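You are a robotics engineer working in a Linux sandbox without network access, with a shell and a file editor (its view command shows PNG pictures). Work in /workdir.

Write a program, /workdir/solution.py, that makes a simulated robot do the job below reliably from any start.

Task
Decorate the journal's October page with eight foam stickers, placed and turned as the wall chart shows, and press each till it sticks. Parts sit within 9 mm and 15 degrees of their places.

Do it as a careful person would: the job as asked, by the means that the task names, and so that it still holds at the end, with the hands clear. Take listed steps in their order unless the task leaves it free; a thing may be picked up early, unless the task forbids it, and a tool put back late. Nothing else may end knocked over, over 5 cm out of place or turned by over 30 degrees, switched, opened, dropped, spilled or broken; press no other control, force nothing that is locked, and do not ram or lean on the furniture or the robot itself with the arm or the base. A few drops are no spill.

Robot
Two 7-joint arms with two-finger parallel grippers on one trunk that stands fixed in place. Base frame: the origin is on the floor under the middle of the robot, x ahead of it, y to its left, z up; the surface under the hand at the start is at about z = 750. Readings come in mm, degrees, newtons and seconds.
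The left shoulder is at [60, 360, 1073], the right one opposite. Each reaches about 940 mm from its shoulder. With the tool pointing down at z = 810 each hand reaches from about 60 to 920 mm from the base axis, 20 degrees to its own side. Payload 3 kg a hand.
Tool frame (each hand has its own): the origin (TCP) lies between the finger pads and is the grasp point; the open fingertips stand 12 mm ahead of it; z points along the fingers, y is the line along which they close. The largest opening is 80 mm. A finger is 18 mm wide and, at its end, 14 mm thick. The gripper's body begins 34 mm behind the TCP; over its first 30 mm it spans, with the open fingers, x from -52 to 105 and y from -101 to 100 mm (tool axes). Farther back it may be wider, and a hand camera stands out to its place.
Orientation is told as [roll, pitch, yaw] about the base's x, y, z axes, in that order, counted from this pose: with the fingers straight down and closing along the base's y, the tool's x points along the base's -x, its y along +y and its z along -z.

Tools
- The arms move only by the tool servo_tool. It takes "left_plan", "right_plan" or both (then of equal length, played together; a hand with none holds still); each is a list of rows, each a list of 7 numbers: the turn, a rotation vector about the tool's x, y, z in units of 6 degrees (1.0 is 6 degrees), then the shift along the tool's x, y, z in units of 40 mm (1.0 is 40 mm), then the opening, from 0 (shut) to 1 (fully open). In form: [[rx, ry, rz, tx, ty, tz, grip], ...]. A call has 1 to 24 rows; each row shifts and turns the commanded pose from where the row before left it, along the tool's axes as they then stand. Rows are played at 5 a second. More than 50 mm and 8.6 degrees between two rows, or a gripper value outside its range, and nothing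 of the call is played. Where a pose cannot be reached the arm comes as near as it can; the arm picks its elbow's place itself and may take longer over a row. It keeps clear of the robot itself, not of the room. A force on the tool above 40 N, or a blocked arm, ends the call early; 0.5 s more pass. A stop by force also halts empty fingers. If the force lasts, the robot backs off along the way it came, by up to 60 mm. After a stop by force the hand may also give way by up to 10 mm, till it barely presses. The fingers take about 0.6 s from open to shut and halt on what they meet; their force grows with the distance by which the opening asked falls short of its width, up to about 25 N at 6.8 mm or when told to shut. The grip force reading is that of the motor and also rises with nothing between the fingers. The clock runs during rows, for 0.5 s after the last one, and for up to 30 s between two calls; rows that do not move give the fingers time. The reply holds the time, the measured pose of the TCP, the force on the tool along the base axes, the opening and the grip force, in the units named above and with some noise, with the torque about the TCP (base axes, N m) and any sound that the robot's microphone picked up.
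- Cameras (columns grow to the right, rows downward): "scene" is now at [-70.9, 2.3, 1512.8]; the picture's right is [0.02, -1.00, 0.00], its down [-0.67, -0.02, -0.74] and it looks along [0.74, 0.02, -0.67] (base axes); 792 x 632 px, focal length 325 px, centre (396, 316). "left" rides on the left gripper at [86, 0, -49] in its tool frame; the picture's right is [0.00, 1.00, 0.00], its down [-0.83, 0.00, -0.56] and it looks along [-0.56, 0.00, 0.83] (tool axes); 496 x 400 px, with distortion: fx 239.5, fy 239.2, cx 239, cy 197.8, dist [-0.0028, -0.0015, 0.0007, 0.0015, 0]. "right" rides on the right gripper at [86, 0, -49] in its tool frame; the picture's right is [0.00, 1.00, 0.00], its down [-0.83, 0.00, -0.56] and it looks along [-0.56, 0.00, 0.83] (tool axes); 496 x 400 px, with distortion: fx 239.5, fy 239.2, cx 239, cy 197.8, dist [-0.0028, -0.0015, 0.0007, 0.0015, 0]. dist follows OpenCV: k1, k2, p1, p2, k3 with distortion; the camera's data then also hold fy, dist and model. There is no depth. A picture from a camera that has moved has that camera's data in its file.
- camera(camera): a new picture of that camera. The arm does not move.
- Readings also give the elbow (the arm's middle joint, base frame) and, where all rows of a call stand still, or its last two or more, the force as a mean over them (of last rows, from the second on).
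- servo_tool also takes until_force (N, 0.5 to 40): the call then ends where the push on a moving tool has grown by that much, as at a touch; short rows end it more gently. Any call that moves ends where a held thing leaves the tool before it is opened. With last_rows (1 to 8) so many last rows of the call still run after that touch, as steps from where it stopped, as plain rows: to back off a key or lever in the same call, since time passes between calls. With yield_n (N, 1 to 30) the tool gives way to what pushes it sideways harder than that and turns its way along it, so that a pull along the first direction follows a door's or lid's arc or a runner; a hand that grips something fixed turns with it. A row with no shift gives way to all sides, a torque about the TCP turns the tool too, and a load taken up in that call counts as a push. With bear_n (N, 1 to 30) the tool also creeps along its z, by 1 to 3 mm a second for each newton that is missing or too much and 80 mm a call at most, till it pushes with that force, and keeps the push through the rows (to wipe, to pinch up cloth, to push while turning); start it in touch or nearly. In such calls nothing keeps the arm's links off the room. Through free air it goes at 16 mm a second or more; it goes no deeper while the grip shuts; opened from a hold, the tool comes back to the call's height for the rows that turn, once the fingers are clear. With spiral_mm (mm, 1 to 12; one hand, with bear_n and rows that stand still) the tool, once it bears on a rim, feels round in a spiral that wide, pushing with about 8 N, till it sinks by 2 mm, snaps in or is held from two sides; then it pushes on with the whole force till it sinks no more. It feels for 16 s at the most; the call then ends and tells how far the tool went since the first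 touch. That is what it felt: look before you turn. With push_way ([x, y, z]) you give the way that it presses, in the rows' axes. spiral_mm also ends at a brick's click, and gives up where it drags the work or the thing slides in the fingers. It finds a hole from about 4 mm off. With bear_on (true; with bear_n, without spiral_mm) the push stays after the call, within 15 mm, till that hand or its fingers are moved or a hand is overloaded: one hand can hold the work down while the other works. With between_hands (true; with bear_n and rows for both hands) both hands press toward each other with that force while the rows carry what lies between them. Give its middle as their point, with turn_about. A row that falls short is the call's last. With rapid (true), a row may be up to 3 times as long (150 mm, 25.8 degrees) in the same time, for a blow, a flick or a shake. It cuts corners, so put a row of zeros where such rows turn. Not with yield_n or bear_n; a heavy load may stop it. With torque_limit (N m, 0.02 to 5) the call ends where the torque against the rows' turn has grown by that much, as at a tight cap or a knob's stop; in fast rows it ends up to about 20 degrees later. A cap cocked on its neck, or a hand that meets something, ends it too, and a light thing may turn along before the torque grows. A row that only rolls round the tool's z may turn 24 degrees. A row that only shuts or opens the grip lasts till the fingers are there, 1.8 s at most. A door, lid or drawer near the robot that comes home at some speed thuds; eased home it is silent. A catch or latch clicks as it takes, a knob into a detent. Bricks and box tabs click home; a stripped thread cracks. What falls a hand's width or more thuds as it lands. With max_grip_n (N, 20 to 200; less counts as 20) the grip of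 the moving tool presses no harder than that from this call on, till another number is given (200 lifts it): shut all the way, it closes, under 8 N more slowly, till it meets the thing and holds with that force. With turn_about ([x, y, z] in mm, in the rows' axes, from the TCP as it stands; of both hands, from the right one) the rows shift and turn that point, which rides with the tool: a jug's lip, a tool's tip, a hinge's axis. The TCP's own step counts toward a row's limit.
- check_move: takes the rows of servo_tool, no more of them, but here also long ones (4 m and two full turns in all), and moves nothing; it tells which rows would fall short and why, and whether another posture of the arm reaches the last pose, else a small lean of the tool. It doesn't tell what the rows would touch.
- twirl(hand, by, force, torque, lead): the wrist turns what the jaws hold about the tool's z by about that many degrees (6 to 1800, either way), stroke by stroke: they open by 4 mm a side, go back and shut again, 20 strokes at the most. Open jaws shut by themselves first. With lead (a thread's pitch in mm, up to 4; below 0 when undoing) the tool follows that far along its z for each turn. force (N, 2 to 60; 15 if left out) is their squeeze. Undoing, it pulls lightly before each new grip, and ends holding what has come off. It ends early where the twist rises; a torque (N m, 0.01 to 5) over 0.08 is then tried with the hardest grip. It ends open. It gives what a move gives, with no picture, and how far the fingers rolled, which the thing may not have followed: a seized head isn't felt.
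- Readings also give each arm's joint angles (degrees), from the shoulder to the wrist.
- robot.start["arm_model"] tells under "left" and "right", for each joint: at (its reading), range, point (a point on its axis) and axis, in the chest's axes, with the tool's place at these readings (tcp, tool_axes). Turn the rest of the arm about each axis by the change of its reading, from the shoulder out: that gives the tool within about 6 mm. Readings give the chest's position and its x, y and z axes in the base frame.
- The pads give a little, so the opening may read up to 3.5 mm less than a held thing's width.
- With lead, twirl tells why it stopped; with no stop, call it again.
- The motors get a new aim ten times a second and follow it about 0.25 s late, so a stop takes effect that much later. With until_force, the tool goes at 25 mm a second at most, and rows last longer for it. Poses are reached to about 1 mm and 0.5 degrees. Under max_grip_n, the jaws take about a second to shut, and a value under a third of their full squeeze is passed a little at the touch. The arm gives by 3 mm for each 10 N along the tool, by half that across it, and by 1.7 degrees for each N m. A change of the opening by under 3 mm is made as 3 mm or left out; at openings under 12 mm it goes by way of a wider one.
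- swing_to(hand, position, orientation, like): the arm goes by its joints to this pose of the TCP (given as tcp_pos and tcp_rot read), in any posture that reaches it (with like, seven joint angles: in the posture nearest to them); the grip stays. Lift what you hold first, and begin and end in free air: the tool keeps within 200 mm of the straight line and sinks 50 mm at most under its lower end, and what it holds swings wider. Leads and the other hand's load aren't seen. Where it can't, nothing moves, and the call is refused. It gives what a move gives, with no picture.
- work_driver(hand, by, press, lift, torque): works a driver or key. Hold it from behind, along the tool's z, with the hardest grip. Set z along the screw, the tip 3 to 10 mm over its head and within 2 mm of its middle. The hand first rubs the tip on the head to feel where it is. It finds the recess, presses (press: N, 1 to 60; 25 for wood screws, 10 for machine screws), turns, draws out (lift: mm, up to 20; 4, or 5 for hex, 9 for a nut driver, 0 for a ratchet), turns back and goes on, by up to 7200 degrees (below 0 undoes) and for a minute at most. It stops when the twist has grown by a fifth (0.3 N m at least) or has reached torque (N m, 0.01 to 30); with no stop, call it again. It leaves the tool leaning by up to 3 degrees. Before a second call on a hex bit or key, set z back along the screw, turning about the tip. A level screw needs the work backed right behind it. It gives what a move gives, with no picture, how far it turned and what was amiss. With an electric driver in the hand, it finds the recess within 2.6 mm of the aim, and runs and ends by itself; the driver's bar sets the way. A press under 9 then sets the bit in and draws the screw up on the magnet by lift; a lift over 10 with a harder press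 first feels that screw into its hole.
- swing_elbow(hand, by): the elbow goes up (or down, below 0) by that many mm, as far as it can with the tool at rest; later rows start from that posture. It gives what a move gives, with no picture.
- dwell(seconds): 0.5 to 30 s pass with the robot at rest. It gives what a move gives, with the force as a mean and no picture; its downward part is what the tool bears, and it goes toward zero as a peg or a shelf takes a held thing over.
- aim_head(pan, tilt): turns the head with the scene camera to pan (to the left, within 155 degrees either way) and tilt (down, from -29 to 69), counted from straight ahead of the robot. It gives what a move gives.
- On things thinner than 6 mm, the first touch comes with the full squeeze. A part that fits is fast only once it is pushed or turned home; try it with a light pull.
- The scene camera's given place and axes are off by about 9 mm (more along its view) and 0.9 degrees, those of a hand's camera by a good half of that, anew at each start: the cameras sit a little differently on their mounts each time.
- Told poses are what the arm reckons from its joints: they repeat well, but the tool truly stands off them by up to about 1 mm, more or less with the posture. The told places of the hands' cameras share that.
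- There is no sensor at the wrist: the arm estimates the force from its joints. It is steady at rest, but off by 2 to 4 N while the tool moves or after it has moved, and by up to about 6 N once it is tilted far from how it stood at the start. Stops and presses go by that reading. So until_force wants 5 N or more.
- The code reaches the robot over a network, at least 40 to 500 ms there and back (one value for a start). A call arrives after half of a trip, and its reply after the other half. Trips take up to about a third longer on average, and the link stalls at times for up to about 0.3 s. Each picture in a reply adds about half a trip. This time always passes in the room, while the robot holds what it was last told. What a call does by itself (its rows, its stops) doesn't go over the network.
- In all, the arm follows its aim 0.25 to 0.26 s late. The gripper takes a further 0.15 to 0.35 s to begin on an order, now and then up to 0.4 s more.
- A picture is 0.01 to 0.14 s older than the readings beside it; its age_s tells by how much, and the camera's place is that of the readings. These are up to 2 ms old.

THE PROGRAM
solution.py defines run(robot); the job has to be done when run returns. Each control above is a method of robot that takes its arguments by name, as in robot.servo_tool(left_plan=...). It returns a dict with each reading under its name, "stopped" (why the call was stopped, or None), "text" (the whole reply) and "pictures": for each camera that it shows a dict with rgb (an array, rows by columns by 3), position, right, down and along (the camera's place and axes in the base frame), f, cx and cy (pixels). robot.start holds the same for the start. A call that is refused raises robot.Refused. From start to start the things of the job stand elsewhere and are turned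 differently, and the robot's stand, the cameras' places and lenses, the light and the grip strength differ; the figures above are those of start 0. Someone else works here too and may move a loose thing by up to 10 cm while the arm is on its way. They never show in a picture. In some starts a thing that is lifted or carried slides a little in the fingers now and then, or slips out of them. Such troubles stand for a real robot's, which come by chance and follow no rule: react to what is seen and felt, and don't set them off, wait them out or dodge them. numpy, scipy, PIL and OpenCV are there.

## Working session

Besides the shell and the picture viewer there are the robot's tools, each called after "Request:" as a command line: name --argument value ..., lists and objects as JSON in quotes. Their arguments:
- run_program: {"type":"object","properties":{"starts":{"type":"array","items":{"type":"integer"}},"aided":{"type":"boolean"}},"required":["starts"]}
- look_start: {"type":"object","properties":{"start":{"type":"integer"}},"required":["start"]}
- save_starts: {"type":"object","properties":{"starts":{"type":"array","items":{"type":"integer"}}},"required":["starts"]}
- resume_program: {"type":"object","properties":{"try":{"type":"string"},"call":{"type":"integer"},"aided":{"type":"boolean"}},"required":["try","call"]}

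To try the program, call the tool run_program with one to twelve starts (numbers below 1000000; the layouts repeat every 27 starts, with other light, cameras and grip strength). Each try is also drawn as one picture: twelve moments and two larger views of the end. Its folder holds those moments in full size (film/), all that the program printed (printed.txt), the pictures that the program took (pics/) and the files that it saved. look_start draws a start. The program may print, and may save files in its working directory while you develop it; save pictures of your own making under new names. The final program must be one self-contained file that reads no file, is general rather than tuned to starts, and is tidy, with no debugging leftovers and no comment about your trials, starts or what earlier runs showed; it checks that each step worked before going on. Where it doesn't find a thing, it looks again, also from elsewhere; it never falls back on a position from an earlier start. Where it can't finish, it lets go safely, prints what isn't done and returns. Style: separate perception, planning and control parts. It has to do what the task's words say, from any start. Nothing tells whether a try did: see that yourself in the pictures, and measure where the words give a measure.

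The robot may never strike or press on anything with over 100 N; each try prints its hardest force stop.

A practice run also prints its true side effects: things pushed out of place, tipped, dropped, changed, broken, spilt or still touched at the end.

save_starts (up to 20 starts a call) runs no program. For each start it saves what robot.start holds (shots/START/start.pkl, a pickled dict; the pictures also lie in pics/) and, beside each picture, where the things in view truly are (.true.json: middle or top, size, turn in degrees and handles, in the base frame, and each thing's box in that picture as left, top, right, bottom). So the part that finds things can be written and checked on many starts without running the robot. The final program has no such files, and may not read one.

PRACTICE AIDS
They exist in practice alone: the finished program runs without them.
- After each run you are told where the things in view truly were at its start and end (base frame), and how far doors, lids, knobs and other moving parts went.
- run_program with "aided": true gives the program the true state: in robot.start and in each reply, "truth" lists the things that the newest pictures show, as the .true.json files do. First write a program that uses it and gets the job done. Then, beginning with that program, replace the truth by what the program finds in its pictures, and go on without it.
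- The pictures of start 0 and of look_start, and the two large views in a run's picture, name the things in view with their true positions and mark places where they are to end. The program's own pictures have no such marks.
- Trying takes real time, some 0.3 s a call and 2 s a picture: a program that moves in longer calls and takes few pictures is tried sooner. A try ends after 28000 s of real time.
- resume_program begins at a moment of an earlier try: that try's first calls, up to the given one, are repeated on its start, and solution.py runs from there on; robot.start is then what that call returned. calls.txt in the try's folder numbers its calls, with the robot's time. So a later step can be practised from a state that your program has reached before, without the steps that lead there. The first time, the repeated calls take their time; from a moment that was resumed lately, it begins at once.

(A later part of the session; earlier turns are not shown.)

```bash
cd /workdir && cat parts/p6_planning.py
```

```text
# ---------------------------------------------------------------------------------------------
# Planning: what the arms can reach and where they fit
# ---------------------------------------------------------------------------------------------

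SHOULDER = {"left": np.array([60.0, 360.0, 1073.0]), "right": np.array([60.0, -360.0, 1073.0])}
PARKED = {"left": np.array([585.0, 570.0, 1030.0, 0.0, 0.0]),
          "right": np.array([585.0, -570.0, 1030.0, 0.0, 0.0])}
PARKED_JOINTS = [-22.0, 5.0, 0.0, 120.0, 0.0, 55.0, -22.0]
MIDDLE_TWIST = {"left": -45.0, "right": 45.0}   # of the last joint's range, from the arm's plane
MOST_TWIST = 152.0
UPPER_ARM, FOREARM, FOREARM_KINK = 326.6, 392.8, 12.1
WRIST_HEIGHT, WRIST_OFFSET = 207.0, 88.0
LEAST_STRETCH, MOST_STRETCH = 300.0, 712.0      # from shoulder to wrist
TILTS = (0.0, 8.0, -8.0, 14.0, -14.0, 20.0, -20.0, 25.0, -25.0, 32.0, 40.0)
CARRY_Z = RAIL_Z + 34.0


def box_surface(low, high):
    spans = [np.linspace(a, b, int(np.ceil((b - a) / 16.0)) + 1) for a, b in zip(low, high)]
    points = np.array(list(product(*spans)))
    return points[np.any((points == low) | (points == high), 1)]


# The hand's surface in tool axes: body, side box, camera and its stalk, flange, button housing.
HAND_POINTS = np.concatenate([
    box_surface((-23, -102, -108), (23, 102, -34)),
    box_surface((-52, -16, -80), (-28, 16, -45)),
    box_surface((74, -22, -84), (106, 22, -52)),
    box_surface((28, -5, -92), (76, 5, -78)),
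    *(at_height(45.0 * heading(np.arange(0.0, 360.0, 20.0)), z) for z in (-105, -125, -145, -165)),
    box_surface((-36, -90, -160), (36, -45, -110)),
])
# The fingers with what they may hold, and their tips, which may pass closer over the rack.
FINGER_POINTS = box_surface((-22, -54, -34), (22, 54, -4))
TIP_POINTS = box_surface((-16, -54, TIP_REACH), (16, 54, TIP_REACH))


def subdivided(waypoints, most_mm, most_degrees):
    """Poses along straight legs between waypoints, the first left out."""
    poses = []
    for start, end in zip(waypoints, waypoints[1:]):
        count = max(np.linalg.norm((end - start)[:3]) / most_mm,
                    np.linalg.norm((end - start)[3:]) / most_degrees, 1)
        poses.extend(np.linspace(start, end, int(np.ceil(count)) + 1)[1:])
    return np.array(poses)


def twist_of(hand, poses):
    return poses[..., 3] - bearing(poses[..., :2] - SHOULDER[hand][:2]) - MIDDLE_TWIST[hand]


def within_twist(hand, poses):
    """The same poses, with whole turns added to their yaw as the last joint needs them."""
    twist = twist_of(hand, poses)
    return poses + (wrapped(twist) - twist)[..., None] * [0, 0, 0, 1, 0]


def posture(hand, poses):
    """With the elbow up: the wrist's place, the forearm's direction, and the wrist's bend."""
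    pointing = tool_axes(poses)[..., 2]
    above = poses[:, :3] - WRIST_HEIGHT * pointing
    forearm = level = unit((above - SHOULDER[hand]) * [1, 1, 0])
    for _ in range(3):
        ahead = forearm + 0.5 * level
        ahead = unit(ahead - np.sum(ahead * pointing, 1, keepdims=True) * pointing)
        wrist = above - WRIST_OFFSET * ahead
        span = wrist - SHOULDER[hand]
        stretch = np.linalg.norm(span, axis=1)
        cosine = (FOREARM ** 2 + stretch ** 2 - UPPER_ARM ** 2) / (2 * FOREARM * stretch)
        dip = (np.arccos(np.clip(cosine, -1, 1)) - np.arcsin(span[:, 2] / stretch)
               + np.radians(FOREARM_KINK))
        level = unit(span * [1, 1, 0])
        forearm = level * np.cos(dip)[:, None] - np.outer(np.sin(dip), [0, 0, 1])
    return wrist, forearm, np.degrees(np.arcsin(np.sum(forearm * ahead, 1)))


def reach_costs(hand, poses):
    """0 for poses that are comfortably reached, infinite for those that aren't reached."""
    wrist, _, bend = posture(hand, poses)
    stretch = np.linalg.norm(wrist - SHOULDER[hand], axis=1)
    twist = np.abs(twist_of(hand, poses))
    excesses = [stretch - MOST_STRETCH + 22, LEAST_STRETCH + 22 - stretch, 15 - bend,
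                twist - MOST_TWIST + 15]
    cost = np.sum((np.maximum(excesses, 0) / 15) ** 2, 0)
    reached = (LEAST_STRETCH < stretch) & (stretch < MOST_STRETCH)
    reached &= (bend > -12) & (twist < MOST_TWIST)
    other_hand = PARKED[hand][:2] * [1, -1]
    reached &= np.linalg.norm(poses[:, :2] - other_hand, axis=1) > 300
    return np.where(reached, cost, np.inf)


def clearances(hand, poses, obstacles, points=HAND_POINTS):
    """Least distance of hand, wrist and forearm from what stands on the desk."""
    axes = tool_axes(poses)
    surface = poses[:, None, :3] + points @ axes.transpose(0, 2, 1)
    wrist, forearm, _ = posture(hand, poses)
    balls = [(poses[:, :3] - WRIST_HEIGHT * axes[..., 2], 52), (wrist, 62),
             (wrist - 90 * forearm, 70), (wrist - 180 * forearm, 75)]
    return np.min([obstacles.gap(surface).min(1)]
                  + [obstacles.gap(middle) - radius for middle, radius in balls], 0)


def travel_clearances(hand, poses, obstacles):
    """The same with the fingers, whose tips keep some more room over tall things."""
    tips = poses[:, None, :3] + TIP_POINTS @ tool_axes(poses).transpose(0, 2, 1)
    tips[..., 2] = np.maximum(tips[..., 2] - 18.0, RAIL_Z + 40.0)
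    return np.minimum(clearances(hand, poses, obstacles, np.r_[HAND_POINTS, FINGER_POINTS]),
                      obstacles.gap(tips).min(1))


def pose_costs(hand, poses, obstacles, measure=clearances):
    cost = reach_costs(hand, poses)
    reached = np.isfinite(cost)
    gap = measure(hand, poses[reached], obstacles)
    cost[reached] += np.where(gap > 2, (np.maximum(18 - gap, 0) / 8) ** 3, np.inf)
    return cost


def room_below(poses, obstacles):
    """How far the TCP is from standing over anything taller than the rack."""
    return obstacles.gap(at_height(poses[:, :2], RAIL_Z + 25.0))


def level_route(hand, start, goal, obstacles, floor, margin, berth):
    """Waypoints up to a height, around what stands in the way, and down; or None.

    The hand keeps a margin from all things, and what it holds a berth from being over tall
    ones. Near an end of the route, it need not do better than that end itself.
    """
    first, last = ends = np.array([raised(end, max(floor - end[2], 0.0)) for end in (start, goal)])
    end_gaps = travel_clearances(hand, ends, obstacles)
    berth = min(berth, *room_below(ends, obstacles) - 1.5)
    strained = np.isinf(reach_costs(hand, ends))

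    def passable(one, other):
        poses = subdivided([one, other], 15.0, 6.0)
        from_ends = np.linalg.norm(poses[:, None, :3] - ends[:, :3], axis=2)
        needed = np.minimum(margin, np.min(end_gaps - 1.5 + 0.1 * from_ends, 1))
        excused = np.any(from_ends[:, strained] < 100.0, 1)
        return (np.all(np.isfinite(reach_costs(hand, poses)) | excused)
                and room_below(poses, obstacles).min() >= berth
                and np.all(travel_clearances(hand, poses, obstacles) >= needed))

    if passable(first, last):
        return [first, last, goal]
    rings = (radius * heading(np.arange(0.0, 360.0, 45.0)) for radius in (60, 130, 210, 300))
    shifts = np.pad(np.r_[[[0.0, 0.0]], *rings], ((0, 0), (0, 3)))
    exits = [pose for pose in first + shifts if passable(first, pose)]
    entries = [pose for pose in last + shifts if passable(pose, last)]
    routes = [[first, one, other, last, goal] for one, other in product(exits, entries)]
    routes.sort(key=lambda route: np.linalg.norm(np.diff(route, axis=0)[:, :3], axis=1).sum())
    return next((route for route in routes if passable(route[1], route[2])), None)


def plan_route(hand, start, goal, obstacles, carrying):
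    """Waypoints from one pose to another, as low as the things on the desk allow."""
    berth, over_all = 12.0 if carrying else -np.inf, obstacles.highest + 60.0
    for limits in ((CARRY_Z, 25.0, berth), (CARRY_Z, 14.0, berth), (CARRY_Z + 40, 14.0, berth),
                   (over_all - 65, 14.0, berth), (over_all, 14.0, berth),
                   (over_all, 14.0, -np.inf), (CARRY_Z + 40, 5.0, -np.inf)):
        route = level_route(hand, start, goal, obstacles, *limits)
        if route:
            return route
    raise OutOfReach(f"the {hand} arm has no free way")


def aimed_poses(target, distance, yaws, tilts):
    """Poses whose camera has the target at this distance, in the part that no finger hides."""
    poses = np.pad(grid(yaws, tilts).reshape(-1, 2), ((0, 0), (3, 0)))
    slant = np.radians(CAMERA_SLANT - 9.0 - poses[:, 4])
    sight = np.c_[heading(poses[:, 3]) * np.sin(slant)[:, None], -np.cos(slant)]
    poses[:, :3] = target - distance * sight - tool_axes(poses) @ CAMERA_AT
    return poses


def plan_view(hand, target, distance, obstacles, like, steadiness=0.3):
    """Cost and pose of a steep, clear view of a point, turned not far from a given pose."""
    yaws = like[3] + np.arange(-180.0, 180.0, 15.0)
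    tilts = np.r_[like[4], np.arange(-15.0, 31.0, 10.0)]
    farther = np.array([1.0, 1.2, 1.45])
    poses = np.concatenate([aimed_poses(target, distance * by, yaws, tilts) for by in farther])
    poses = within_twist(hand, poses)
    cost = pose_costs(hand, poses, obstacles, travel_clearances)
    cost += np.repeat(4.0 * (farther - 1), len(poses) // len(farther))
    cost += ((CAMERA_SLANT - 9.0 - poses[:, 4]) / 30) ** 2
    cost += steadiness * np.abs(poses[:, 3:] - like[3:]) @ [1 / 60, 1 / 20]
    eyes = poses[:, :3] + tool_axes(poses) @ CAMERA_AT
    sight_lines = target + np.linspace(0.25, 0.95, 12)[:, None, None] * (eyes - target)
    cost += 3.0 * np.clip(1.0 - obstacles.gap(sight_lines).min(0) / 15.0, 0.0, 1.0)
    cost[poses[:, 2] < target[2] + 50] = np.inf
    return cost.min(), poses[cost.argmin()]


# ---------------------------------------------------------------------------------------------
# Planning: how the fingers meet a sticker
# ---------------------------------------------------------------------------------------------

PICK_PLAY = 4.5      # between a finger that comes down and the sticker beside it
RELEASE_PLAY = 2.0   # the same when the finger leaves
SQUASH = 6.0         # the most by which the opening asked falls short of a sticker's width
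DEPTHS = (0.0, 2.5, 5.0, 7.5)     # of the fingertips under a sticker that they take
LIFTS = (0.0, THICKNESS + 1.0)    # of fingertips that let go: on the page, or over neighbours
PAD_SWELL = 1.5      # by which a pad stands out behind its tip, where deep grips hold
TOPPLING_TILT = 80.0
TOPPLING_Z = TABLE_Z + 56.0       # as low as the gripper's body then allows
STROKE = 175.0                    # the way of a hand that lets a sticker topple

# A contact: the TCP's place and the hand's yaw in the sticker's axes, the hand's tilt, how deep
# the fingers go under the sticker, the span that they must clear, and the sticker's width
# between the pads.
CONTACT = np.dtype([(name, float) for name in
                    ("x", "y", "yaw", "tilt", "depth", "span", "width", "cost")])


def tip_span(tilt, height):
    """From where to where a finger reaches ahead of the TCP, up to a height over its tip."""
    angle = np.radians(np.maximum(np.abs(tilt), 1e-3))
    edge = FINGER_HALF_WIDTH * np.cos(angle) - TIP_REACH * np.sin(angle)
    near = edge - np.minimum(height / np.tan(angle), 2 * FINGER_HALF_WIDTH * np.cos(angle))
    far = edge + height * np.tan(angle)
    return np.where(tilt >= 0, [near, far], [-far, -near])


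def tilt_cost(tilt):
    return (tilt / (22.0 if tilt > 0 else 16.0)) ** 2


def flanks(outline, yaw):
    """Functions for how far a sticker reaches to the left and to the right of a hand's heading."""
    ahead, left = turned(outline, -yaw).T
    order = np.roll(np.arange(len(ahead)), -ahead.argmin())
    split = ahead[order].argmax()
    sides = sorted((order[:split + 1], order[:split - 1:-1]), key=lambda side: -left[side].mean())
    return [lambda at, side=side, sign=sign: np.interp(at, ahead[side], sign * left[side])
            for side, sign in zip(sides, (1, -1))]


def holding_costs(sides, swivelled, stations):
    """For pads at rows of stations along the flanks: how readily the sticker gets out of them."""
    bearing_at, slopes, lengths, width = [], [], [], 0.0
    for flank in sides:
        reach = flank(stations)
        dent = np.maximum(reach - reach.max(1, keepdims=True) + 2.0, 0)
        share = dent / dent.sum(1, keepdims=True)
        bearing_at.append(np.sum(share * stations, 1))
        slopes.append(np.sum(share * (flank(stations + 1) - flank(stations - 1)) / 2, 1))
        lengths.append(dent.mean(1) / 2.0 * np.ptp(stations[0]))
        width += reach.max(1)
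    skew = (bearing_at[0] - bearing_at[1]) / np.maximum(width, 1.0)
    slide = np.maximum(np.abs(slopes[0] + skew), np.abs(slopes[1] - skew))
    narrowest = np.min([one(stations).max(1) + other(stations).max(1)
                        for one, other in swivelled], 0)
    cost = ((slide / 0.2) ** 2 + 1.85 * np.maximum(width - narrowest, 0)
            + 1.0 - np.max(lengths, 0) / 24 - np.min(lengths, 0) / 36)
    cost = (cost + ndimage.maximum_filter1d(cost, 5)) / 2    # the hand may be a little off
    return cost + 1.5 * np.maximum(cost - 2.0, 0) + (np.mean(bearing_at, 0) / 10) ** 2


@lru_cache(maxsize=None)
def grip_contacts(side):
    """Edge grips all round a sticker: across its middle, and deep ones also toward its ends."""
    contacts, middles = [], np.arange(-18.0, 18.1, 1.5)
    across_middle, *toward_ends = (np.abs(middles - middle) <= reach for middle, reach in
                                   ((0, 6), (-10, 1), (10, 1), (-14, 1), (14, 1)))
    for yaw in np.arange(0.0, 360.0, 6.0):
        left, right = flanks(side.outline, yaw)
        swivelled = [flanks(side.outline, yaw + by) for by in (-10, -5, 5, 10)]
        ahead = turned(side.outline, -yaw)[:, 0]
        off_the_end = (middles < ahead.min() + 6.0) | (middles > ahead.max() - 6.0)
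        for tilt, depth in product(TILTS, DEPTHS):
            # Where nothing supports an edge, only a pad that reaches under it can hold it.
            pad = np.linspace(*tip_span(tilt, depth - 1.0 if depth else 2.5), 13)
            tcps = middles - pad.mean()
            costs = holding_costs((left, right), swivelled, tcps[:, None] + pad)
            for part in [across_middle, *(toward_ends if depth else [])]:
                allowed = np.where(part & ~off_the_end, costs, np.inf)
                cost, tcp = allowed.min(), tcps[allowed.argmin()]
                if cost > (20.0 if part is across_middle else 12.0):
                    continue
                reaches = left(tcp + pad).max(), right(tcp + pad).max()
                aside = (reaches[0] - reaches[1]) / 2
                swept = tcp + np.linspace(*tip_span(tilt, depth + 4.5) + [-1.5, 1.5], 13)
                span = 2 * max(left(swept).max() - aside, right(swept).max() + aside)
                contacts.append((*turned([tcp, aside], yaw), yaw, tilt, depth,
                                 span + 2 * PAD_SWELL * (depth > 0), sum(reaches),
                                 cost + tilt_cost(tilt) + 0.04 * depth * (depth - 11.5)))
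    return np.rec.array(contacts, CONTACT)


def press_contacts():
    """Ways to set the shut fingertips on a sticker's middle, or close to it."""
    ways = product(np.arange(0.0, 360.0, 6.0), TILTS, (0.0, -3.0, 3.0, -6.0, 6.0))
    return np.rec.array([(*turned([aside - tip_span(tilt, 0.5).mean(), 0.0], yaw), yaw, tilt,
                          0, 0, 0, tilt_cost(tilt) + (aside / 4.0) ** 2)
                         for yaw, tilt, aside in ways], CONTACT)


def contact_poses(hand, contacts, place):
    """Poses of these contacts, with the fingertips level with the sticker's underside."""
    xy = place.outward(np.stack([contacts.x, contacts.y], -1))
    z = place.z - THICKNESS + tip_depth(contacts.tilt)
    poses = np.stack([xy[..., 0], xy[..., 1], z, place.turn + contacts.yaw, contacts.tilt], -1)
    return within_twist(hand, poses)


def finger_costs(contacts, poses, clutter, play):
    """Cost of bringing the fingertips close to low things, given as points on their tops."""
    tips = poses[:, 2:3] - tip_depth(poses[:, 4:])
    near = np.linalg.norm(clutter[:, :2] - poses[:, :2].mean(0), axis=1) < 70
    clutter = clutter[near & (clutter[:, 2] > tips.min() + 1.0)]
    ahead, left = np.moveaxis(turned(clutter[:, :2] - poses[:, None, :2], -poses[:, 3:4]), -1, 0)
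    over_tips = clutter[:, 2] - tips
    back, front = tip_span(poses[:, 4:], np.maximum(over_tips, 0.0) + 0.5)
    inner = (contacts.width[:, None] - SQUASH) / 2
    outer = contacts.span[:, None] / 2 + play + FINGER_THICKNESS
    gaps = np.max([back - ahead, ahead - front, inner - np.abs(left), np.abs(left) - outer], 0)
    gap = np.where(over_tips > 1.0, gaps, np.inf).min(1, initial=10.0)
    return np.where(gap > 0.5, (np.maximum(5.0 - gap, 0) / 2) ** 2, 40.0 - 5.0 * gap)


class Surroundings(NamedTuple):
    obstacles: Obstacles
    clutter: np.ndarray     # points on the tops of the low things that the fingers must keep off


def on_rail(place):
    return abs(place.z - RAIL_Z - THICKNESS) < 0.01


def picking_costs(hand, grips, place, around):
    """Only on a rail can the fingers reach under a sticker, which gives the surer hold.

    A leaning sticker is taken where both its edges are equally high.
    """
    poses = contact_poses(hand, grips, place)
    poses[:, 2] -= grips.depth
    cost = pose_costs(hand, poses, around.obstacles)
    fits = np.isfinite(cost)
    if fits.any():
        cost[fits] += finger_costs(grips[fits], poses[fits], around.clutter, PICK_PLAY)
    cost += (heading(poses[:, 3]) @ [place.lean_x, place.lean_y] / 10.0) ** 2
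    if on_rail(place):
        return cost + (grips.depth == 0) * (3.0 + (grips.tilt / 9.0) ** 2)
    return np.where(grips.depth == 0, cost, np.inf)


def release_costs(grips, poses, around):
    """For each of the lifts: the cost of letting go there, with the fall that follows."""
    return np.array([finger_costs(grips, raised(poses, lift), around.clutter, RELEASE_PLAY)
                     + lift * (lift + 2 * grips.depth) / 30.0 for lift in LIFTS])


def laying_costs(hand, grips, place, around):
    poses = contact_poses(hand, grips, place)
    cost = pose_costs(hand, poses, around.obstacles)
    fits = np.isfinite(cost)
    if fits.any():
        cost[fits] += release_costs(grips[fits], poses[fits], around).min(0)
    return cost


def toppling_costs(hand, grips, place):
    """A sticker doesn't get upright in a hand that took it with its camera raised."""
    twist = twist_of(hand, contact_poses(hand, grips, place))
    return np.where(grips.tilt <= 0, (twist / 100.0) ** 4, np.inf)


def upright_over(poses):
    """Where the hand is tilted before a stroke, and raised again after it."""
    return raised(poses, 60.0) * [1, 1, 1, 1, 0]


def plan_stroke(hand, start, spots, taken, obstacles):
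    """The ends of a backward stroke with nearly level fingers over one of some spots.

    It runs across the arm's plane, which keeps the wrist off the table; and beside the things
    that have taken places there, but not so far from them that the table might end.
    """
    strokes, costs, things = [], [], cKDTree(taken)
    for spot, aside in product(spots, (-120, -105, -90, -75, -60, 60, 75, 90, 105, 120)):
        yaw = bearing(spot - SHOULDER[hand][:2]) + aside
        middle = within_twist(hand, np.r_[spot, TOPPLING_Z, yaw, TOPPLING_TILT])
        poses = middle + np.outer(np.linspace(-0.5, 0.5, 5), np.r_[STROKE * heading(yaw), 0, 0, 0])
        room, wrist = things.query(poses[1:, :2])[0], posture(hand, poses)[0][-1]
        excesses = [70.0 - room.min(), room.max() - 170.0, 200.0 - wrist[0],
                    np.linalg.norm(wrist - SHOULDER[hand]) - MOST_STRETCH + 80.0,
                    np.abs(twist_of(hand, poses)).max() - 110.0, abs(abs(aside) - 90.0) / 3]
        strokes.append(poses[[0, -1]])
        costs.append(pose_costs(hand, np.r_[poses, upright_over(poses)], obstacles).max()
                     + np.sum((np.maximum(excesses, 0) / 15) ** 2)
                     + np.linalg.norm(poses[0, :2] - start[:2]) / 200)
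    if not np.isfinite(min(costs)):
        raise Failure("there is no room to turn it over")
    return strokes[np.argmin(costs)]


class Choice(NamedTuple):
    cost: float
    hand: str
    contact: np.record


def cheapest(costs, contacts):
    """The best of the contacts, given their costs for each hand."""
    return min((Choice(cost.min(), hand, contacts[cost.argmin()]) for hand, cost in costs.items()),
               key=lambda choice: choice.cost)


RELAY_COST = 1.2


def plan_transfer(grips, at_source, at_end, rests, around, most_cost):
    """The grip for a sticker's next move, from each hand's costs at its source and at its end.

    Where no grip suits both, the sticker is first laid on one of the resting places; that place
    is returned too, else None.
    """
    def leg(known, other_costs, rest, keep):
        choices = []
        for hand in HANDS:
            best = np.argsort(known[hand])[:keep]
            cost = known[hand][best] + other_costs(hand, grips[best], rest, around)
            choices.append(cheapest({hand: cost}, grips[best]))
        return min(choices, key=lambda choice: choice.cost)

    firsts = {hand: grips.cost + at_source[hand] for hand in HANDS}
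    seconds = {hand: np.where(grips.depth, np.inf, grips.cost + at_end[hand]) for hand in HANDS}
    direct = cheapest({hand: firsts[hand] + at_end[hand] for hand in HANDS}, grips)
    total, best = direct.cost, (direct, None)
    least = RELAY_COST + sum(min(map(np.min, costs.values())) for costs in (firsts, seconds))
    for rest in rests:
        if total <= least + 0.3:
            break
        first = leg(firsts, laying_costs, rest, 40)
        cost = RELAY_COST + first.cost + leg(seconds, picking_costs, rest, 30).cost
        if cost < total:
            total, best = cost, (first, rest)
    if total >= most_cost:
        raise Impasse("no grip on it is within reach and clear of other things")
    return best
```

```bash
cd /workdir && cat parts/p1_geometry.py parts/p5_desk.py; cat dev/e18.py
```

```text
# ---------------------------------------------------------------------------------------------
# Geometry
# ---------------------------------------------------------------------------------------------

def wrapped(angle):
    return (angle + 180.0) % 360.0 - 180.0


def heading(angle):
    """Level unit vectors at these angles from the x axis."""
    return np.stack([np.cos(np.radians(angle)), np.sin(np.radians(angle))], -1)


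def bearing(vector):
    return np.degrees(np.arctan2(vector[..., 1], vector[..., 0]))


def turned(points, angle):
    """Plane points turned about the origin; points and angles broadcast."""
    points = np.asarray(points, float)
    cos, sin = np.cos(np.radians(angle)), np.sin(np.radians(angle))
    x, y = points[..., 0], points[..., 1]
    return np.stack([cos * x - sin * y, sin * x + cos * y], -1)


def at_height(points, z):
    points = np.asarray(points, float)
    return np.concatenate([points, np.broadcast_to(z, points.shape[:-1])[..., None]], -1)


def unit(vectors):
    return vectors / np.maximum(np.linalg.norm(vectors, axis=-1, keepdims=True), 1e-9)


def grid(xs, ys):
    """All pairs of the two, indexed [x, y]."""
    return np.stack(np.meshgrid(xs, ys, indexing="ij"), -1)


def disc(diameter):
    return cv2.getStructuringElement(cv2.MORPH_ELLIPSE, (int(diameter) | 1,) * 2)


class Place(NamedTuple):
    """Where a flat thing lies: the middle of its face, its turn, and how it then leans.

    The thing's own x axis points to its top as the chart shows it, its y axis to its left.
    Its lean is a level rotation vector.
    """
    x: float
    y: float
    z: float
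    turn: float
    lean_x: float = 0.0
    lean_y: float = 0.0

    @property
    def xy(self):
        return np.array([self.x, self.y])

    @property
    def lean(self):
        return np.hypot(self.lean_x, self.lean_y)

    @property
    def tipping(self):
        return Rotation.from_rotvec([self.lean_x, self.lean_y, 0.0], degrees=True).as_matrix()

    def on_face(self, offsets):
        """Points in space, from level offsets from the middle that lean with the thing."""
        return np.array(self[:3]) + offsets @ self.tipping[:, :2].T

    def face_height(self, point):
        normal = self.tipping[:, 2]
        return self.z - normal[:2] @ (point - self.xy) / normal[2]

    def outward(self, points):
        """Plane points in the thing's own axes -> in the axes that the place is given in."""
        return self.xy + turned(points, self.turn)

    def inward(self, points):
        return turned(np.asarray(points) - self.xy, -self.turn)

    def carrying(self, other):
        """The place of a thing that is given relative to this one."""
        return Place(*self.outward(other.xy), self.z + other.z, self.turn + other.turn)

    def relative_to(self, frame):
        return Place(*frame.inward(self.xy), self.z - frame.z, wrapped(self.turn - frame.turn))

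    def offset_from(self, other):
        """Level distance and difference in turn."""
        return np.linalg.norm(self.xy - other.xy), abs(wrapped(self.turn - other.turn))


# A hand's pose is an array [x, y, z, yaw, tilt]: the TCP, the turn about the vertical, and the
# lean about the closing axis, which so stays level. A positive tilt raises the hand's camera.

def tool_axes(poses):
    """Matrices whose columns are the tool's x, y and z axes."""
    yaw, tilt = np.radians(poses[..., 3]), np.radians(poses[..., 4])
    cos_y, sin_y, cos_t, sin_t = np.cos(yaw), np.sin(yaw), np.cos(tilt), np.sin(tilt)
    return np.stack([np.stack([-cos_y * cos_t, -sin_y * cos_t, sin_t], -1),
                     np.stack([-sin_y, cos_y, 0 * yaw], -1),
                     np.stack([-cos_y * sin_t, -sin_y * sin_t, -cos_t], -1)], -1)


def hand_place(pose):
    """The level frame that rides with a hand: its y axis is the closing axis."""
    return Place(*pose[:4])


def raised(pose, by):
    return pose + [0.0, 0.0, by, 0.0, 0.0]


def tip_depth(tilt):
    """How far the fingers' lowest edge lies under the TCP."""
    tilt = np.radians(np.abs(tilt))
    return TIP_REACH * np.cos(tilt) + FINGER_HALF_WIDTH * np.sin(tilt)


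def box_corners(low, high):
    return np.array(list(product(*zip(low, high))), float)


# ---------------------------------------------------------------------------------------------
# Perception: the desk
# ---------------------------------------------------------------------------------------------

def stereo_points(views):
    """Points of the scene that the first view and its close neighbours agree upon."""
    def detail(view):
        surroundings = cv2.GaussianBlur(view.colour, (0, 0), 4.0)
        return view.colour - surroundings * np.float32([0.5, 0.5, 0.8])

    main, others = views[0], views[1:]
    size = main.rgb.shape[1::-1]
    reference, layers = detail(main), [np.dstack([detail(view), view.free]) for view in others]
    anchors = np.float32(size) * np.float32([[0.2, 0.2], [0.8, 0.2], [0.8, 0.7], [0.2, 0.7]])
    levels = main.eye[2] - 1 / np.linspace(1 / (main.eye[2] - TABLE_Z + 30), 1 / 150.0, 80)
    costs = []
    for z in levels:
        on_level, misfits = at_height(main.on_level(anchors, z), z), []
        for view, layer in zip(others, layers):
            warp = cv2.getPerspectiveTransform(np.float32(view.pixels(on_level)), anchors)
            warped = cv2.warpPerspective(layer, warp, size)
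            misfit = np.minimum(np.abs(warped[..., :3] - reference).sum(2), 0.4)
            misfit[warped[..., 3] < 0.99] = 0.4
            misfits.append(cv2.GaussianBlur(misfit, (0, 0), 2))
        costs.append(np.sort(misfits, 0)[:3].mean(0))
    costs = np.array(costs)
    best = costs.argmin(0)
    elsewhere = np.abs(np.arange(len(levels))[:, None, None] - best) > 3
    sure = costs.min(0) < 0.75 * np.where(elsewhere, costs, np.inf).min(0)
    sure &= (main.free > 0) & (ndimage.median_filter(best, 5) == best)
    rows, columns = np.nonzero(cv2.morphologyEx(np.uint8(sure), cv2.MORPH_OPEN, disc(3)))
    heights = levels[best[rows, columns]]
    return at_height(main.on_level(np.c_[columns, rows], heights[:, None]), heights)


class Obstacles:
    """What stands on the desk, as a field of distances to it."""

    CELL = 4.0
    CORNER = np.array([280.0, -640.0, TABLE_Z])
    SHAPE = (200, 330, 66)

    def __init__(self, points):
        points = points[points[:, 2] > TABLE_Z + 23]
        for radius, least in ((10, 25), (60, 150)):    # stray points are false matches
            company = cKDTree(points).query_ball_point(points, radius, return_length=True)
            points = points[company >= least]
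        tall = points[:, 2] > TABLE_Z + 75
        levels = TABLE_Z + self.CELL * np.arange(self.SHAPE[2])
        low = cv2.morphologyEx(self.heights_of(points[~tall]), cv2.MORPH_CLOSE, disc(9))
        solid = levels <= low[..., None]
        # A bunch of thin tall things counts as one block, as some of them may not have shown.
        # They fan out from their holder, so the block narrows downward.
        tops = self.heights_of(points[tall])
        bunches, count = ndimage.label(cv2.dilate(np.uint8(tops > TABLE_Z), disc(9)))
        for bunch in ((bunches == label) & (tops > TABLE_Z) for label in range(1, count + 1)):
            hull = cv2.convexHull(np.int32(np.argwhere(bunch)[:, ::-1]))
            block = cv2.fillConvexPoly(np.zeros(bunch.shape, np.uint8), hull, 1)
            depth = ndimage.distance_transform_edt(block) * self.CELL
            under_top = tops[bunch].max() - levels
            narrowing = np.minimum(2.0 + 0.13 * under_top, 0.25 * depth.max())
            solid |= (under_top >= 0) & (depth[..., None] > narrowing)
        self.highest = levels[solid.any((0, 1))].max()
        self.field = np.float32(ndimage.distance_transform_edt(~solid) - 0.5) * self.CELL

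    def heights_of(self, points):
        cells = np.round((points - self.CORNER) / self.CELL).astype(int)[:, :2]
        inside = np.all((cells >= 0) & (cells < self.SHAPE[:2]), 1)
        heights = np.full(self.SHAPE[:2], TABLE_Z, np.float32)
        np.maximum.at(heights, tuple(cells[inside].T), points[inside, 2])
        return heights

    def gap(self, points):
        cells = np.moveaxis((points - self.CORNER) / self.CELL, -1, 0)
        return ndimage.map_coordinates(self.field, cells, order=1, mode="nearest")


def green_patches(view):
    """Middles of rack-sized green areas on the desk, the largest first."""
    cell = 4.0
    ahead = view.on_level([view.lens[:2, 2]], RACK_FLOOR_Z)[0]
    plane = ahead + grid(np.arange(-300, 300, cell), np.arange(-400, 400, cell))
    points = at_height(plane, RACK_FLOOR_Z)
    seen = view.sample(view.free, points) > 0.99
    redness = view.sample(view.colour, points)[..., 0]
    green = np.uint8(seen & (redness < np.median(redness[seen]) - 0.3))
    labels, count = ndimage.label(cv2.morphologyEx(green, cv2.MORPH_CLOSE, disc(11)))
    patches = sorted((plane[labels == label] for label in range(1, count + 1)), key=len)[::-1]
    return [(patch.min(0) + patch.max(0)) / 2 for patch in patches if len(patch) * cell ** 2 > 5000]


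class Rack:
    """The rails, traced from the stickers that lie balanced and evenly spaced on them."""

    def __init__(self, places):
        middles = np.array([place.xy for place in places.values()])
        steps = (middles[:, None] - middles).reshape(-1, 2)
        steps = steps[np.abs(np.linalg.norm(steps, axis=1) - 60.0) < 15.0]
        turn = bearing(heading(4 * bearing(steps)).sum(0)) / 4
        self.place = Place(*middles.mean(0), RAIL_Z, turn)
        self.homes = {sticker: place.relative_to(self.place) for sticker, place in places.items()}
        outlines = [home.outward(sticker.outline) for sticker, home in self.homes.items()]
        middles = np.array([(outline.min(0) + outline.max(0)) / 2 for outline in outlines])
        self.rails, slots = (np.unique([row[np.abs(row - one) < 20].mean() for one in row])
                             for row in middles.T)
        self.ends = slots[0] - 30.0, slots[-1] + 30.0
        self.middle = np.array([self.rails[[0, -1]].mean(), np.mean(self.ends)])
        self.other_slots = [slot for slot in grid(self.rails, slots).reshape(-1, 2)
                            if np.linalg.norm(middles - slot, axis=1).min() > 20]

    def follow(self, places):
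        """Move the rack so that these stickers, which haven't been touched, lie at their homes."""
        homes = np.array([self.homes[sticker] for sticker in places])
        seen = np.array(list(places.values()))
        rod = np.array([[[10.0, 0.0]], [[-10.0, 0.0]]])
        before, after = ((rows[:, :2] + turned(rod, rows[:, 3])).reshape(-1, 2) @ [1, 1j]
                         for rows in (homes, seen))
        turn = np.angle(np.vdot(before - before.mean(), after - after.mean()), deg=True)
        self.place = Place(*(seen[:, :2] - turned(homes[:, :2], turn)).mean(0), RAIL_Z, turn)

    def covers(self, point, margin=0.0):
        return np.all(np.abs(self.place.inward(point) - self.middle) < RACK_HALF_SIZE + margin)

    def beside_rails(self, point, room):
        """The nearest point that is so far from the sides of the rails."""
        across, along = self.place.inward(point)
        rail = self.rails[np.abs(self.rails - across).argmin()]
        aside = np.copysign(max(abs(across - rail), RAIL_WIDTH / 2 + room), across - rail)
        return self.place.outward([rail + aside, along])

    def slopes(self):
        """The planes in which a sticker would lean against a rail."""
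        return [Place(*self.place.outward([rail + side * 18.0, np.mean(self.ends)]), RAIL_Z - 5.0,
                      0.0, *turned([0.0, side * 40.0], self.place.turn))
                for rail, side in product(self.rails, (-1, 1))]

    def tops(self):
        """Points on the floor, the rails, and the spare things that may lie in the other slots."""
        span = np.linspace(-RACK_HALF_SIZE, RACK_HALF_SIZE, 44)
        floor = self.middle + grid(span, span).reshape(-1, 2)
        bars = grid(np.add.outer(self.rails, np.linspace(-0.5, 0.5, 5) * RAIL_WIDTH).ravel(),
                    np.arange(*self.ends, 3.0)).reshape(-1, 2)
        ring = 15.0 * heading(np.arange(0.0, 360.0, 10.0))
        parts = [(floor, RACK_FLOOR_Z), (bars, RAIL_Z),
                 *((slot + ring, RAIL_Z + THICKNESS) for slot in self.other_slots)]
        return np.concatenate([at_height(self.place.outward(part), z) for part, z in parts])

def run(robot):
    global places_to_look
    job = Job(robot); job.prepare(); desk = job.desk; out = open('fin.txt', 'w')
    rng = np.random.default_rng(int(abs(robot.start['left_tcp_pos'][0]) * 10))
    places_to_look = lambda middle, old=places_to_look: old(middle)[:3]
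    lay, state = Job.lay, {}
    def drop(self, arm, sticker, grip, end):
        Job.lay = lay
        for _ in range(30):
            xy = desk.rack.place.outward(desk.rack.middle + rng.uniform([-80, -75], [55, 75]))
            pose = np.r_[xy, CARRY_Z + rng.uniform(0, 25), arm.pose[3:]]
            if np.linalg.norm(xy - arm.pose[:2]) > 12 and pose_costs(arm.hand, pose[None], desk.obstacles, travel_clearances)[0] < 3: break
        else: pose = raised(arm.pose, 15)
        self.carry(arm, pose); arm.set_opening(arm.asked_opening + 25); arm.look()
        state['t'] = _S['fresh'].get('foam %s sticker' % _name(sticker))
        raise Failure('dropped on purpose')
    for i in [0] + list(1 + rng.permutation(7)[:4]):
        k = job.stickers[i]; state.clear()
        Job.lay = drop
        t0 = _S['t']
        for cost in (CLEAR_COST, np.inf):
            if k not in job.placed: job.bring_to_goal(k, cost)
        Job.lay = lay; t = state.get('t')
        print(_name(k)[:6], 't%.0f' % t0, t and (np.int32(desk.rack.place.inward(t['centre'][:2])).tolist(), round(t['centre'][2]), t['tilt']), 'OK' if k in job.placed else 'FAIL ' + job.troubles.get(k, ''), 'moves', job.moves[k], file=out, flush=True)
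    job.withdraw()
```

```bash
cd /workdir && cat parts/p7_control.py; sed -n 1,80p parts/p2_view.py; sed -n 1,75p parts/p4_chart.py
```

```text
# ---------------------------------------------------------------------------------------------
# Control
# ---------------------------------------------------------------------------------------------

ROWS_PER_CALL = 24
ROW_MM, ROW_DEGREES = 40.0, 6.0         # the units of a row
UPRIGHT = np.diag([-1.0, 1.0, -1.0])    # tool axes at zero roll, pitch and yaw
DOWN = np.array([0.0, 0.0, -1.0])
STROKE_PACE = 36.0
LEAST_GRIP_STEP = 3.2
GENTLEST_GRIP = 20.0
FOAM_SQUEEZE = (1.8, 12.0)              # least and most that a well gripped sticker answers with
MOST_STIFFNESS = 3.2                    # N per mm, of the arm on foam


class Arm:
    """One arm with its gripper and camera."""

    def __init__(self, robot, hand):
        self.robot, self.hand = robot, hand
        self.mount = np.zeros(4)
        self.biases = [np.zeros(3)]     # of the TCP's readings, against the camera's told places
        self.touches = []               # how far above their reckoned heights surfaces were met
        self.trail = []                 # the poses at which the last moves ended
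        self.pose = np.zeros(5)
        self.note(robot.start)
        self.asked_opening = min(self.opening, FULL_OPENING)

    def note(self, reply):
        def reading(name):
            return reply[f"{self.hand}_{name}"]

        turn = Rotation.from_euler("xyz", reading("tcp_rot"), degrees=True)
        self.axes = turn.as_matrix() @ UPRIGHT
        yaw = self.pose[3] + wrapped(bearing(self.axes[:2, 1]) - 90.0 - self.pose[3])
        tilt = np.degrees(np.arctan2(self.axes[2, 0], -self.axes[2, 2]))
        self.tcp_reading = np.array(reading("tcp_pos"))
        self.pose = np.r_[self.tcp_reading - np.median(self.biases[-5:], 0), yaw, tilt]
        self.joints, self.elbow = np.array(reading("joint angles")), np.array(reading("elbow"))
        self.opening, self.squeeze = reading("grip_width"), reading("grasp_force")
        self.force = np.array(reply.get(f"{self.hand}_mean force", reading("wrist_force")))

    def play(self, steps, **options):
        """Play rows of [turn, shift] with the opening asked; returns why they stopped, or None."""
        for first in range(0, len(steps), ROWS_PER_CALL):
            rows = [[*map(float, step), self.asked_opening / FULL_OPENING]
                    for step in steps[first:first + ROWS_PER_CALL]]
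            try:
                reply = self.robot.servo_tool(**{f"{self.hand}_plan": rows}, **options)
            except self.robot.Refused as refusal:
                raise Failure(f"the {self.hand} arm refused a move: {refusal}") from refusal
            self.note(reply)
            self.trail.append(self.pose)
            if reply["stopped"]:
                return reply["stopped"]
        return None

    def steps_through(self, poses):
        points = np.r_[[self.pose[:3]], poses[:, :3]]
        axes = np.r_[[self.axes], tool_axes(poses)]
        back = axes[:-1].transpose(0, 2, 1)
        turns = Rotation.from_matrix(back @ axes[1:]).as_rotvec(degrees=True)
        shifts = (back @ np.diff(points, axis=0)[..., None])[..., 0]
        return np.c_[turns / ROW_DEGREES, shifts / ROW_MM]

    def follow(self, waypoints, pace=40.0):
        """Go through poses in free air, at so many mm a row, and come to rest at the last."""
        ahead = subdivided([self.pose, *waypoints], pace, 7.0)
        goal, carrying, false_alarms = ahead[-1:], self.holding, 0
        while len(ahead):
            leg = ahead[:ROWS_PER_CALL - 2]
            stop = self.play(np.r_[self.steps_through(leg), np.zeros((2, 6))])
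            if not stop:
                ahead = ahead[len(leg):]
                continue
            # Foam that gives in the grip may lose touch with a pad for a moment.
            false_alarms += 1
            if "left the tool" not in stop or self.holding != carrying or false_alarms > 5:
                raise Failure(f"the {self.hand} arm was stopped: {stop}")
            nearest = np.linalg.norm((leg - self.pose) * [1, 1, 1, 5, 5], axis=1).argmin()
            ahead = np.r_[subdivided([self.pose, leg[nearest]], pace, 7.0), ahead[nearest + 1:]]
        if 1.2 < np.linalg.norm(self.pose - goal) < 8.0:
            self.play(np.r_[self.steps_through(goal), np.zeros((2, 6))])
        if np.linalg.norm(self.pose - goal) > 3.0:
            raise OutOfReach(f"the {self.hand} arm falls short of a pose")

    @property
    def wound_up(self):
        """Whether the upper arm has rolled over, which leaves its joints little room."""
        return abs(self.joints[2]) > 100.0

    def swing_home(self):
        """From near the parked pose, go to it in the posture that leaves the joints most room."""
        try:
            self.note(self.robot.swing_to(
                hand=self.hand, position=PARKED[self.hand][:3].tolist(),
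                orientation=[0.0, 0.0, 0.0], like=PARKED_JOINTS))
        except self.robot.Refused as refusal:
            raise OutOfReach(f"the {self.hand} arm refused to swing: {refusal}") from refusal

    def raise_elbow(self):
        """Bring the elbow above the shoulder, so that the forearm comes down steeply."""
        if self.elbow[2] < SHOULDER[self.hand][2] + 100.0:
            try:
                self.note(self.robot.swing_elbow(hand=self.hand, by=300.0))
            except self.robot.Refused as refusal:
                raise OutOfReach(f"the {self.hand} elbow refused to rise: {refusal}") from refusal
        if self.elbow[2] < SHOULDER[self.hand][2]:
            raise OutOfReach(f"the {self.hand} elbow stays low")

    def shift(self, by, pace, rest=2, **options):
        """Shift the arm's aim, also against a load; returns why it stopped, or None."""
        count = max(1, int(np.ceil(np.linalg.norm(by) / pace)))
        step = np.r_[np.zeros(3), self.axes.T @ by / count / ROW_MM]
        return self.play(np.r_[[step] * count, np.zeros((rest, 6))], **options)

    def set_opening(self, opening):
        """Move the fingers, and wait till they and the foam between them have settled."""
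        opening = float(np.clip(opening, 0.0, FULL_OPENING))
        if opening == self.asked_opening:
            return
        self.asked_opening = opening
        for _ in range(5):
            stop = self.play(np.zeros((7, 6)), max_grip_n=GENTLEST_GRIP)
            if not stop and (self.opening < 10.0 or self.squeeze < FOAM_SQUEEZE[1]):
                break

    @property
    def holding(self):
        return self.squeeze > 0.9 and self.opening > 10.0

    def grip(self, width, squash):
        """Close on foam of about this width; returns whether it feels like that."""
        self.set_opening(width - squash)
        if self.squeeze < FOAM_SQUEEZE[0]:
            self.set_opening(self.asked_opening - LEAST_GRIP_STEP)
        elif self.squeeze > FOAM_SQUEEZE[1]:    # the fingers overshot and stay there
            self.set_opening(self.asked_opening + LEAST_GRIP_STEP)
        return self.holding and self.squeeze < FOAM_SQUEEZE[1]

    def let_go_moving(self, goal, opening):
        """Open the fingers during a steady stroke to a pose."""
        self.asked_opening = float(min(opening, FULL_OPENING))
        stop = self.shift(goal[:3] - self.pose[:3], STROKE_PACE)
        if stop:
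            raise Failure(f"the {self.hand} arm was stopped: {stop}")

    def feel_down(self, pose, above, beyond=0.0):
        """Lower the hand from so far above a pose to so far beyond it; returns if it touched."""
        self.follow([raised(pose, above + 8.0), raised(pose, above)], pace=12.0)
        for _ in range(3):
            way = DOWN * (self.pose[2] - pose[2] + beyond)
            if not self.shift(way, 1.0, rest=0, until_force=6.0):
                return False
            if self.pose[2] < pose[2] + self.touch_height + 1.0:
                break
        return True

    @property
    def touch_height(self):
        """How far above a surface's reckoned height the fingertips meet it."""
        return float(np.median(self.touches)) if self.touches else 1.0

    def set_down(self, pose, above=4.0):
        """Bring the fingertips onto the surface that a pose has them on, or else to the pose."""
        if not self.feel_down(pose, above, 4.5):
            self.follow([raised(pose, self.touch_height + 0.5)], pace=2.0)
        elif abs(self.pose[2] - pose[2]) < 2.5:
            self.touches.append(self.pose[2] - pose[2])

    def press_down(self, top, force, seconds):
        """Press straight down at a pose that just touches; returns the force that was kept up."""
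        self.follow([raised(top, 12.0)])
        self.follow([raised(top, 2.5)], pace=4.0)
        unloaded, start = self.force[2], self.pose[2]
        step, depth = 2.5, 0.0
        while step > 0.3 and depth < 16.0:
            if self.shift(DOWN * step, 0.8):
                raise Failure("the press was stopped")
            depth += step
            step = min(force - (self.force[2] - unloaded), 0.7 * force) / MOST_STIFFNESS
        if self.play(np.zeros((round(5 * seconds), 6))):
            raise Failure("the press was stopped")
        kept = self.force[2] - unloaded
        self.shift(-DOWN * depth, 0.8, rest=0)
        self.follow([np.r_[self.pose[:2], start + 15.0, self.pose[3:]]], pace=8.0)
        return kept

    def look(self, frames=1):
        """A view from the hand's camera; several frames give one with less grain."""
        shots = [self.robot.camera(camera=self.hand)["pictures"][self.hand] for _ in range(frames)]
        picture = {**shots[-1], "rgb": np.mean([shot["rgb"] for shot in shots], 0)}
        view = View(picture, self.opening, self.mount)
        self.biases.append(self.tcp_reading - view.tcp)
        self.pose[:3] = view.tcp
        return view


# ---------------------------------------------------------------------------------------------
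# Perception: pictures
# ---------------------------------------------------------------------------------------------

def edge_sides(layer, fine, coarse, noise):
    detail = cv2.GaussianBlur(layer, (0, 0), fine) - cv2.GaussianBlur(layer, (0, 0), coarse)
    return detail / np.hypot(detail, noise)


class View:
    """A picture of a hand camera, with the pose of the tool that it was taken from."""

    def __init__(self, picture, opening, mount):
        """mount: how the camera sits off its told place; a shift in tool axes, and a roll."""
        self.picture, self.opening = picture, opening
        self.rgb = np.asarray(picture["rgb"], np.float32)
        self.lens = np.array([[picture["f"], 0, picture["cx"]],
                              [0, picture.get("fy", picture["f"]), picture["cy"]], [0, 0, 1]])
        self.distortion = np.array(picture.get("dist", np.zeros(5)), float)
        told = unit(np.array([picture["right"], picture["down"], picture["along"]], float))
        cos, sin = heading(CAMERA_SLANT)
        self.axes = told.T @ [[0, 1, 0], [-cos, 0, -sin], [-sin, 0, cos]]
        self.tcp = picture["position"] - self.axes @ CAMERA_AT
        self.eye = self.from_tool(CAMERA_AT + mount[:3])
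        self.camera_axes = Rotation.from_euler("z", mount[3], degrees=True).as_matrix() @ told

    def with_mount(self, mount):
        return View(self.picture, self.opening, mount)

    def from_tool(self, points):
        return self.tcp + points @ self.axes.T

    def pixels(self, points):
        """Column and row of base-frame points; far outside for what lies beside or behind."""
        local = (points - self.eye) @ self.camera_axes.T
        depth = np.maximum(local[..., 2], 0.3 * np.linalg.norm(local, axis=-1))
        x, y = local[..., 0] / depth, local[..., 1] / depth
        k1, k2, p1, p2, k3 = self.distortion
        r2 = np.minimum(x * x + y * y, 2.0)
        gain = 1 + r2 * (k1 + r2 * (k2 + r2 * k3))
        x, y = (x * gain + 2 * p1 * x * y + p2 * (r2 + 2 * x * x),
                y * gain + 2 * p2 * x * y + p1 * (r2 + 2 * y * y))
        pixels = np.stack([x, y], -1) * np.diag(self.lens)[:2] + self.lens[:2, 2]
        return np.where(local[..., 2:] > 0, pixels, -1e4)

    def rays(self, pixels):
        """Base-frame directions of pixels, of length 1 along the camera's view."""
        flat = cv2.undistortPoints(np.asarray(pixels, float).reshape(-1, 1, 2), self.lens,
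                                   self.distortion)
        return at_height(flat[:, 0], 1.0) @ self.camera_axes

    def on_level(self, pixels, z):
        rays = self.rays(pixels)
        return (self.eye + rays * (z - self.eye[2]) / np.minimum(rays[:, 2:], -1e-3))[:, :2]

    def sample(self, layer, points):
        """Values of a layer of the picture at a two-dimensional array of base-frame points."""
        return cv2.remap(layer, self.pixels(points).astype(np.float32), None, cv2.INTER_LINEAR)

    @cached_property
    def free(self):
        """1 where the hand's own fingers don't hide the scene."""
        free = np.ones(self.rgb.shape[:2], np.float32)
        inner = self.opening / 2
        pad = box_corners((-9.5, inner - 0.5, -11), (9.5, inner + 15, TIP_REACH + 0.5))
        shank = np.r_[box_corners((-9.5, inner + 3, -8), (9.5, inner + 17, -8)),
                      box_corners((-11, inner - 1, -40), (11, inner + 27, -40))]
        for side, part in product((-1, 1), (pad, shank)):
            corners = self.pixels(self.from_tool(part * [1, side, 1]))
            cv2.fillConvexPoly(free, cv2.convexHull(np.round(corners).astype(np.int32)), 0.0)
        return free

    @cached_property
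    def logs(self):
        """Logarithms of red, green and blue: shade and colour cast only add to them."""
        return np.log(cv2.GaussianBlur(self.rgb, (0, 0), 0.6) + 10.0)

    @cached_property


# ---------------------------------------------------------------------------------------------
# Perception: the wall chart
# ---------------------------------------------------------------------------------------------

FRAME_MARGIN = 1.0    # from the page's edge to the middle of the line drawn around it


@dataclass(eq=False)
class Side:
    """A sticker as it shows from one side."""
    pattern: Pattern
    outline: np.ndarray     # closely spaced points of its convex outline, in its own axes


@dataclass(eq=False)
class Sticker:
    name: str
    goal: Place             # relative to the page
    face: Side
    back: Side
    up: Side                # the side that it was last seen from

    @property
    def pattern(self):
        return self.up.pattern

    @property
    def outline(self):
        return self.up.outline

    def lowest_at(self, place):
        """Height of the lowest point of its underside."""
        return place.on_face(turned(self.outline, place.turn))[:, 2].min() - THICKNESS


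def sharpened_corners(corners, ink):
    """Corners of a four-sided frame, from lines fitted along the middle of its strokes."""
    lines, offsets = [], np.arange(-5, 5.01, 0.25)
    for start, end in zip(corners, np.roll(corners, -1, 0)):
        normal = turned(unit(end - start), 90)
        along = start + np.linspace(0.08, 0.92, 40)[:, None] * (end - start)
        across = (along[:, None] + offsets[:, None] * normal).astype(np.float32)
        depth = cv2.remap(ink, across, None, cv2.INTER_LINEAR)
        weight = np.maximum(depth - 0.5 * depth.max(1, keepdims=True), 1e-9)
        stroke = along + np.outer(weight @ offsets / weight.sum(1), normal)
        dx, dy, x, y = cv2.fitLine(np.float32(stroke), cv2.DIST_HUBER, 0.3, 0.01, 0.01).ravel()
        lines.append(np.cross([x, y, 1], [x + dx, y + dy, 1]))
    crossings = np.cross(np.roll(lines, 1, 0), lines)
    return crossings[:, :2] / crossings[:, 2:]


def find_chart_frame(view):
    """Pixels of the corners of the page-shaped frame on the wall ahead, or None.

    Their order: bottom right, top right, top left, bottom left.
    """
    for level in (0.2, 0.14, 0.1, 0.07, 0.05):
        blank = (view.ink < level).astype(np.uint8)
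        for contour in cv2.findContours(blank, cv2.RETR_LIST, cv2.CHAIN_APPROX_SIMPLE)[0]:
            hull = cv2.convexHull(contour)
            if not max(2500, 0.85 * cv2.contourArea(hull)) < cv2.contourArea(contour) < 1e5:
                continue
            corners = cv2.approxPolyDP(hull, 0.03 * cv2.arcLength(hull, True), True)[:, 0]
            if len(corners) != 4:
                continue
            corners = sharpened_corners(corners.astype(float), view.ink)
            rays = view.rays(corners)
            on_wall = rays[:, [2, 1]] / rays[:, :1]
            order = np.argsort(bearing(on_wall - on_wall.mean(0)))
            sides = np.linalg.norm(on_wall[order] - np.roll(on_wall[order], -1, 0), axis=1)
            if abs(sides[::2].sum() / sides[1::2].sum() - PAGE_SIZE[0] / PAGE_SIZE[1]) < 0.12:
                return corners[order]
    return None
```

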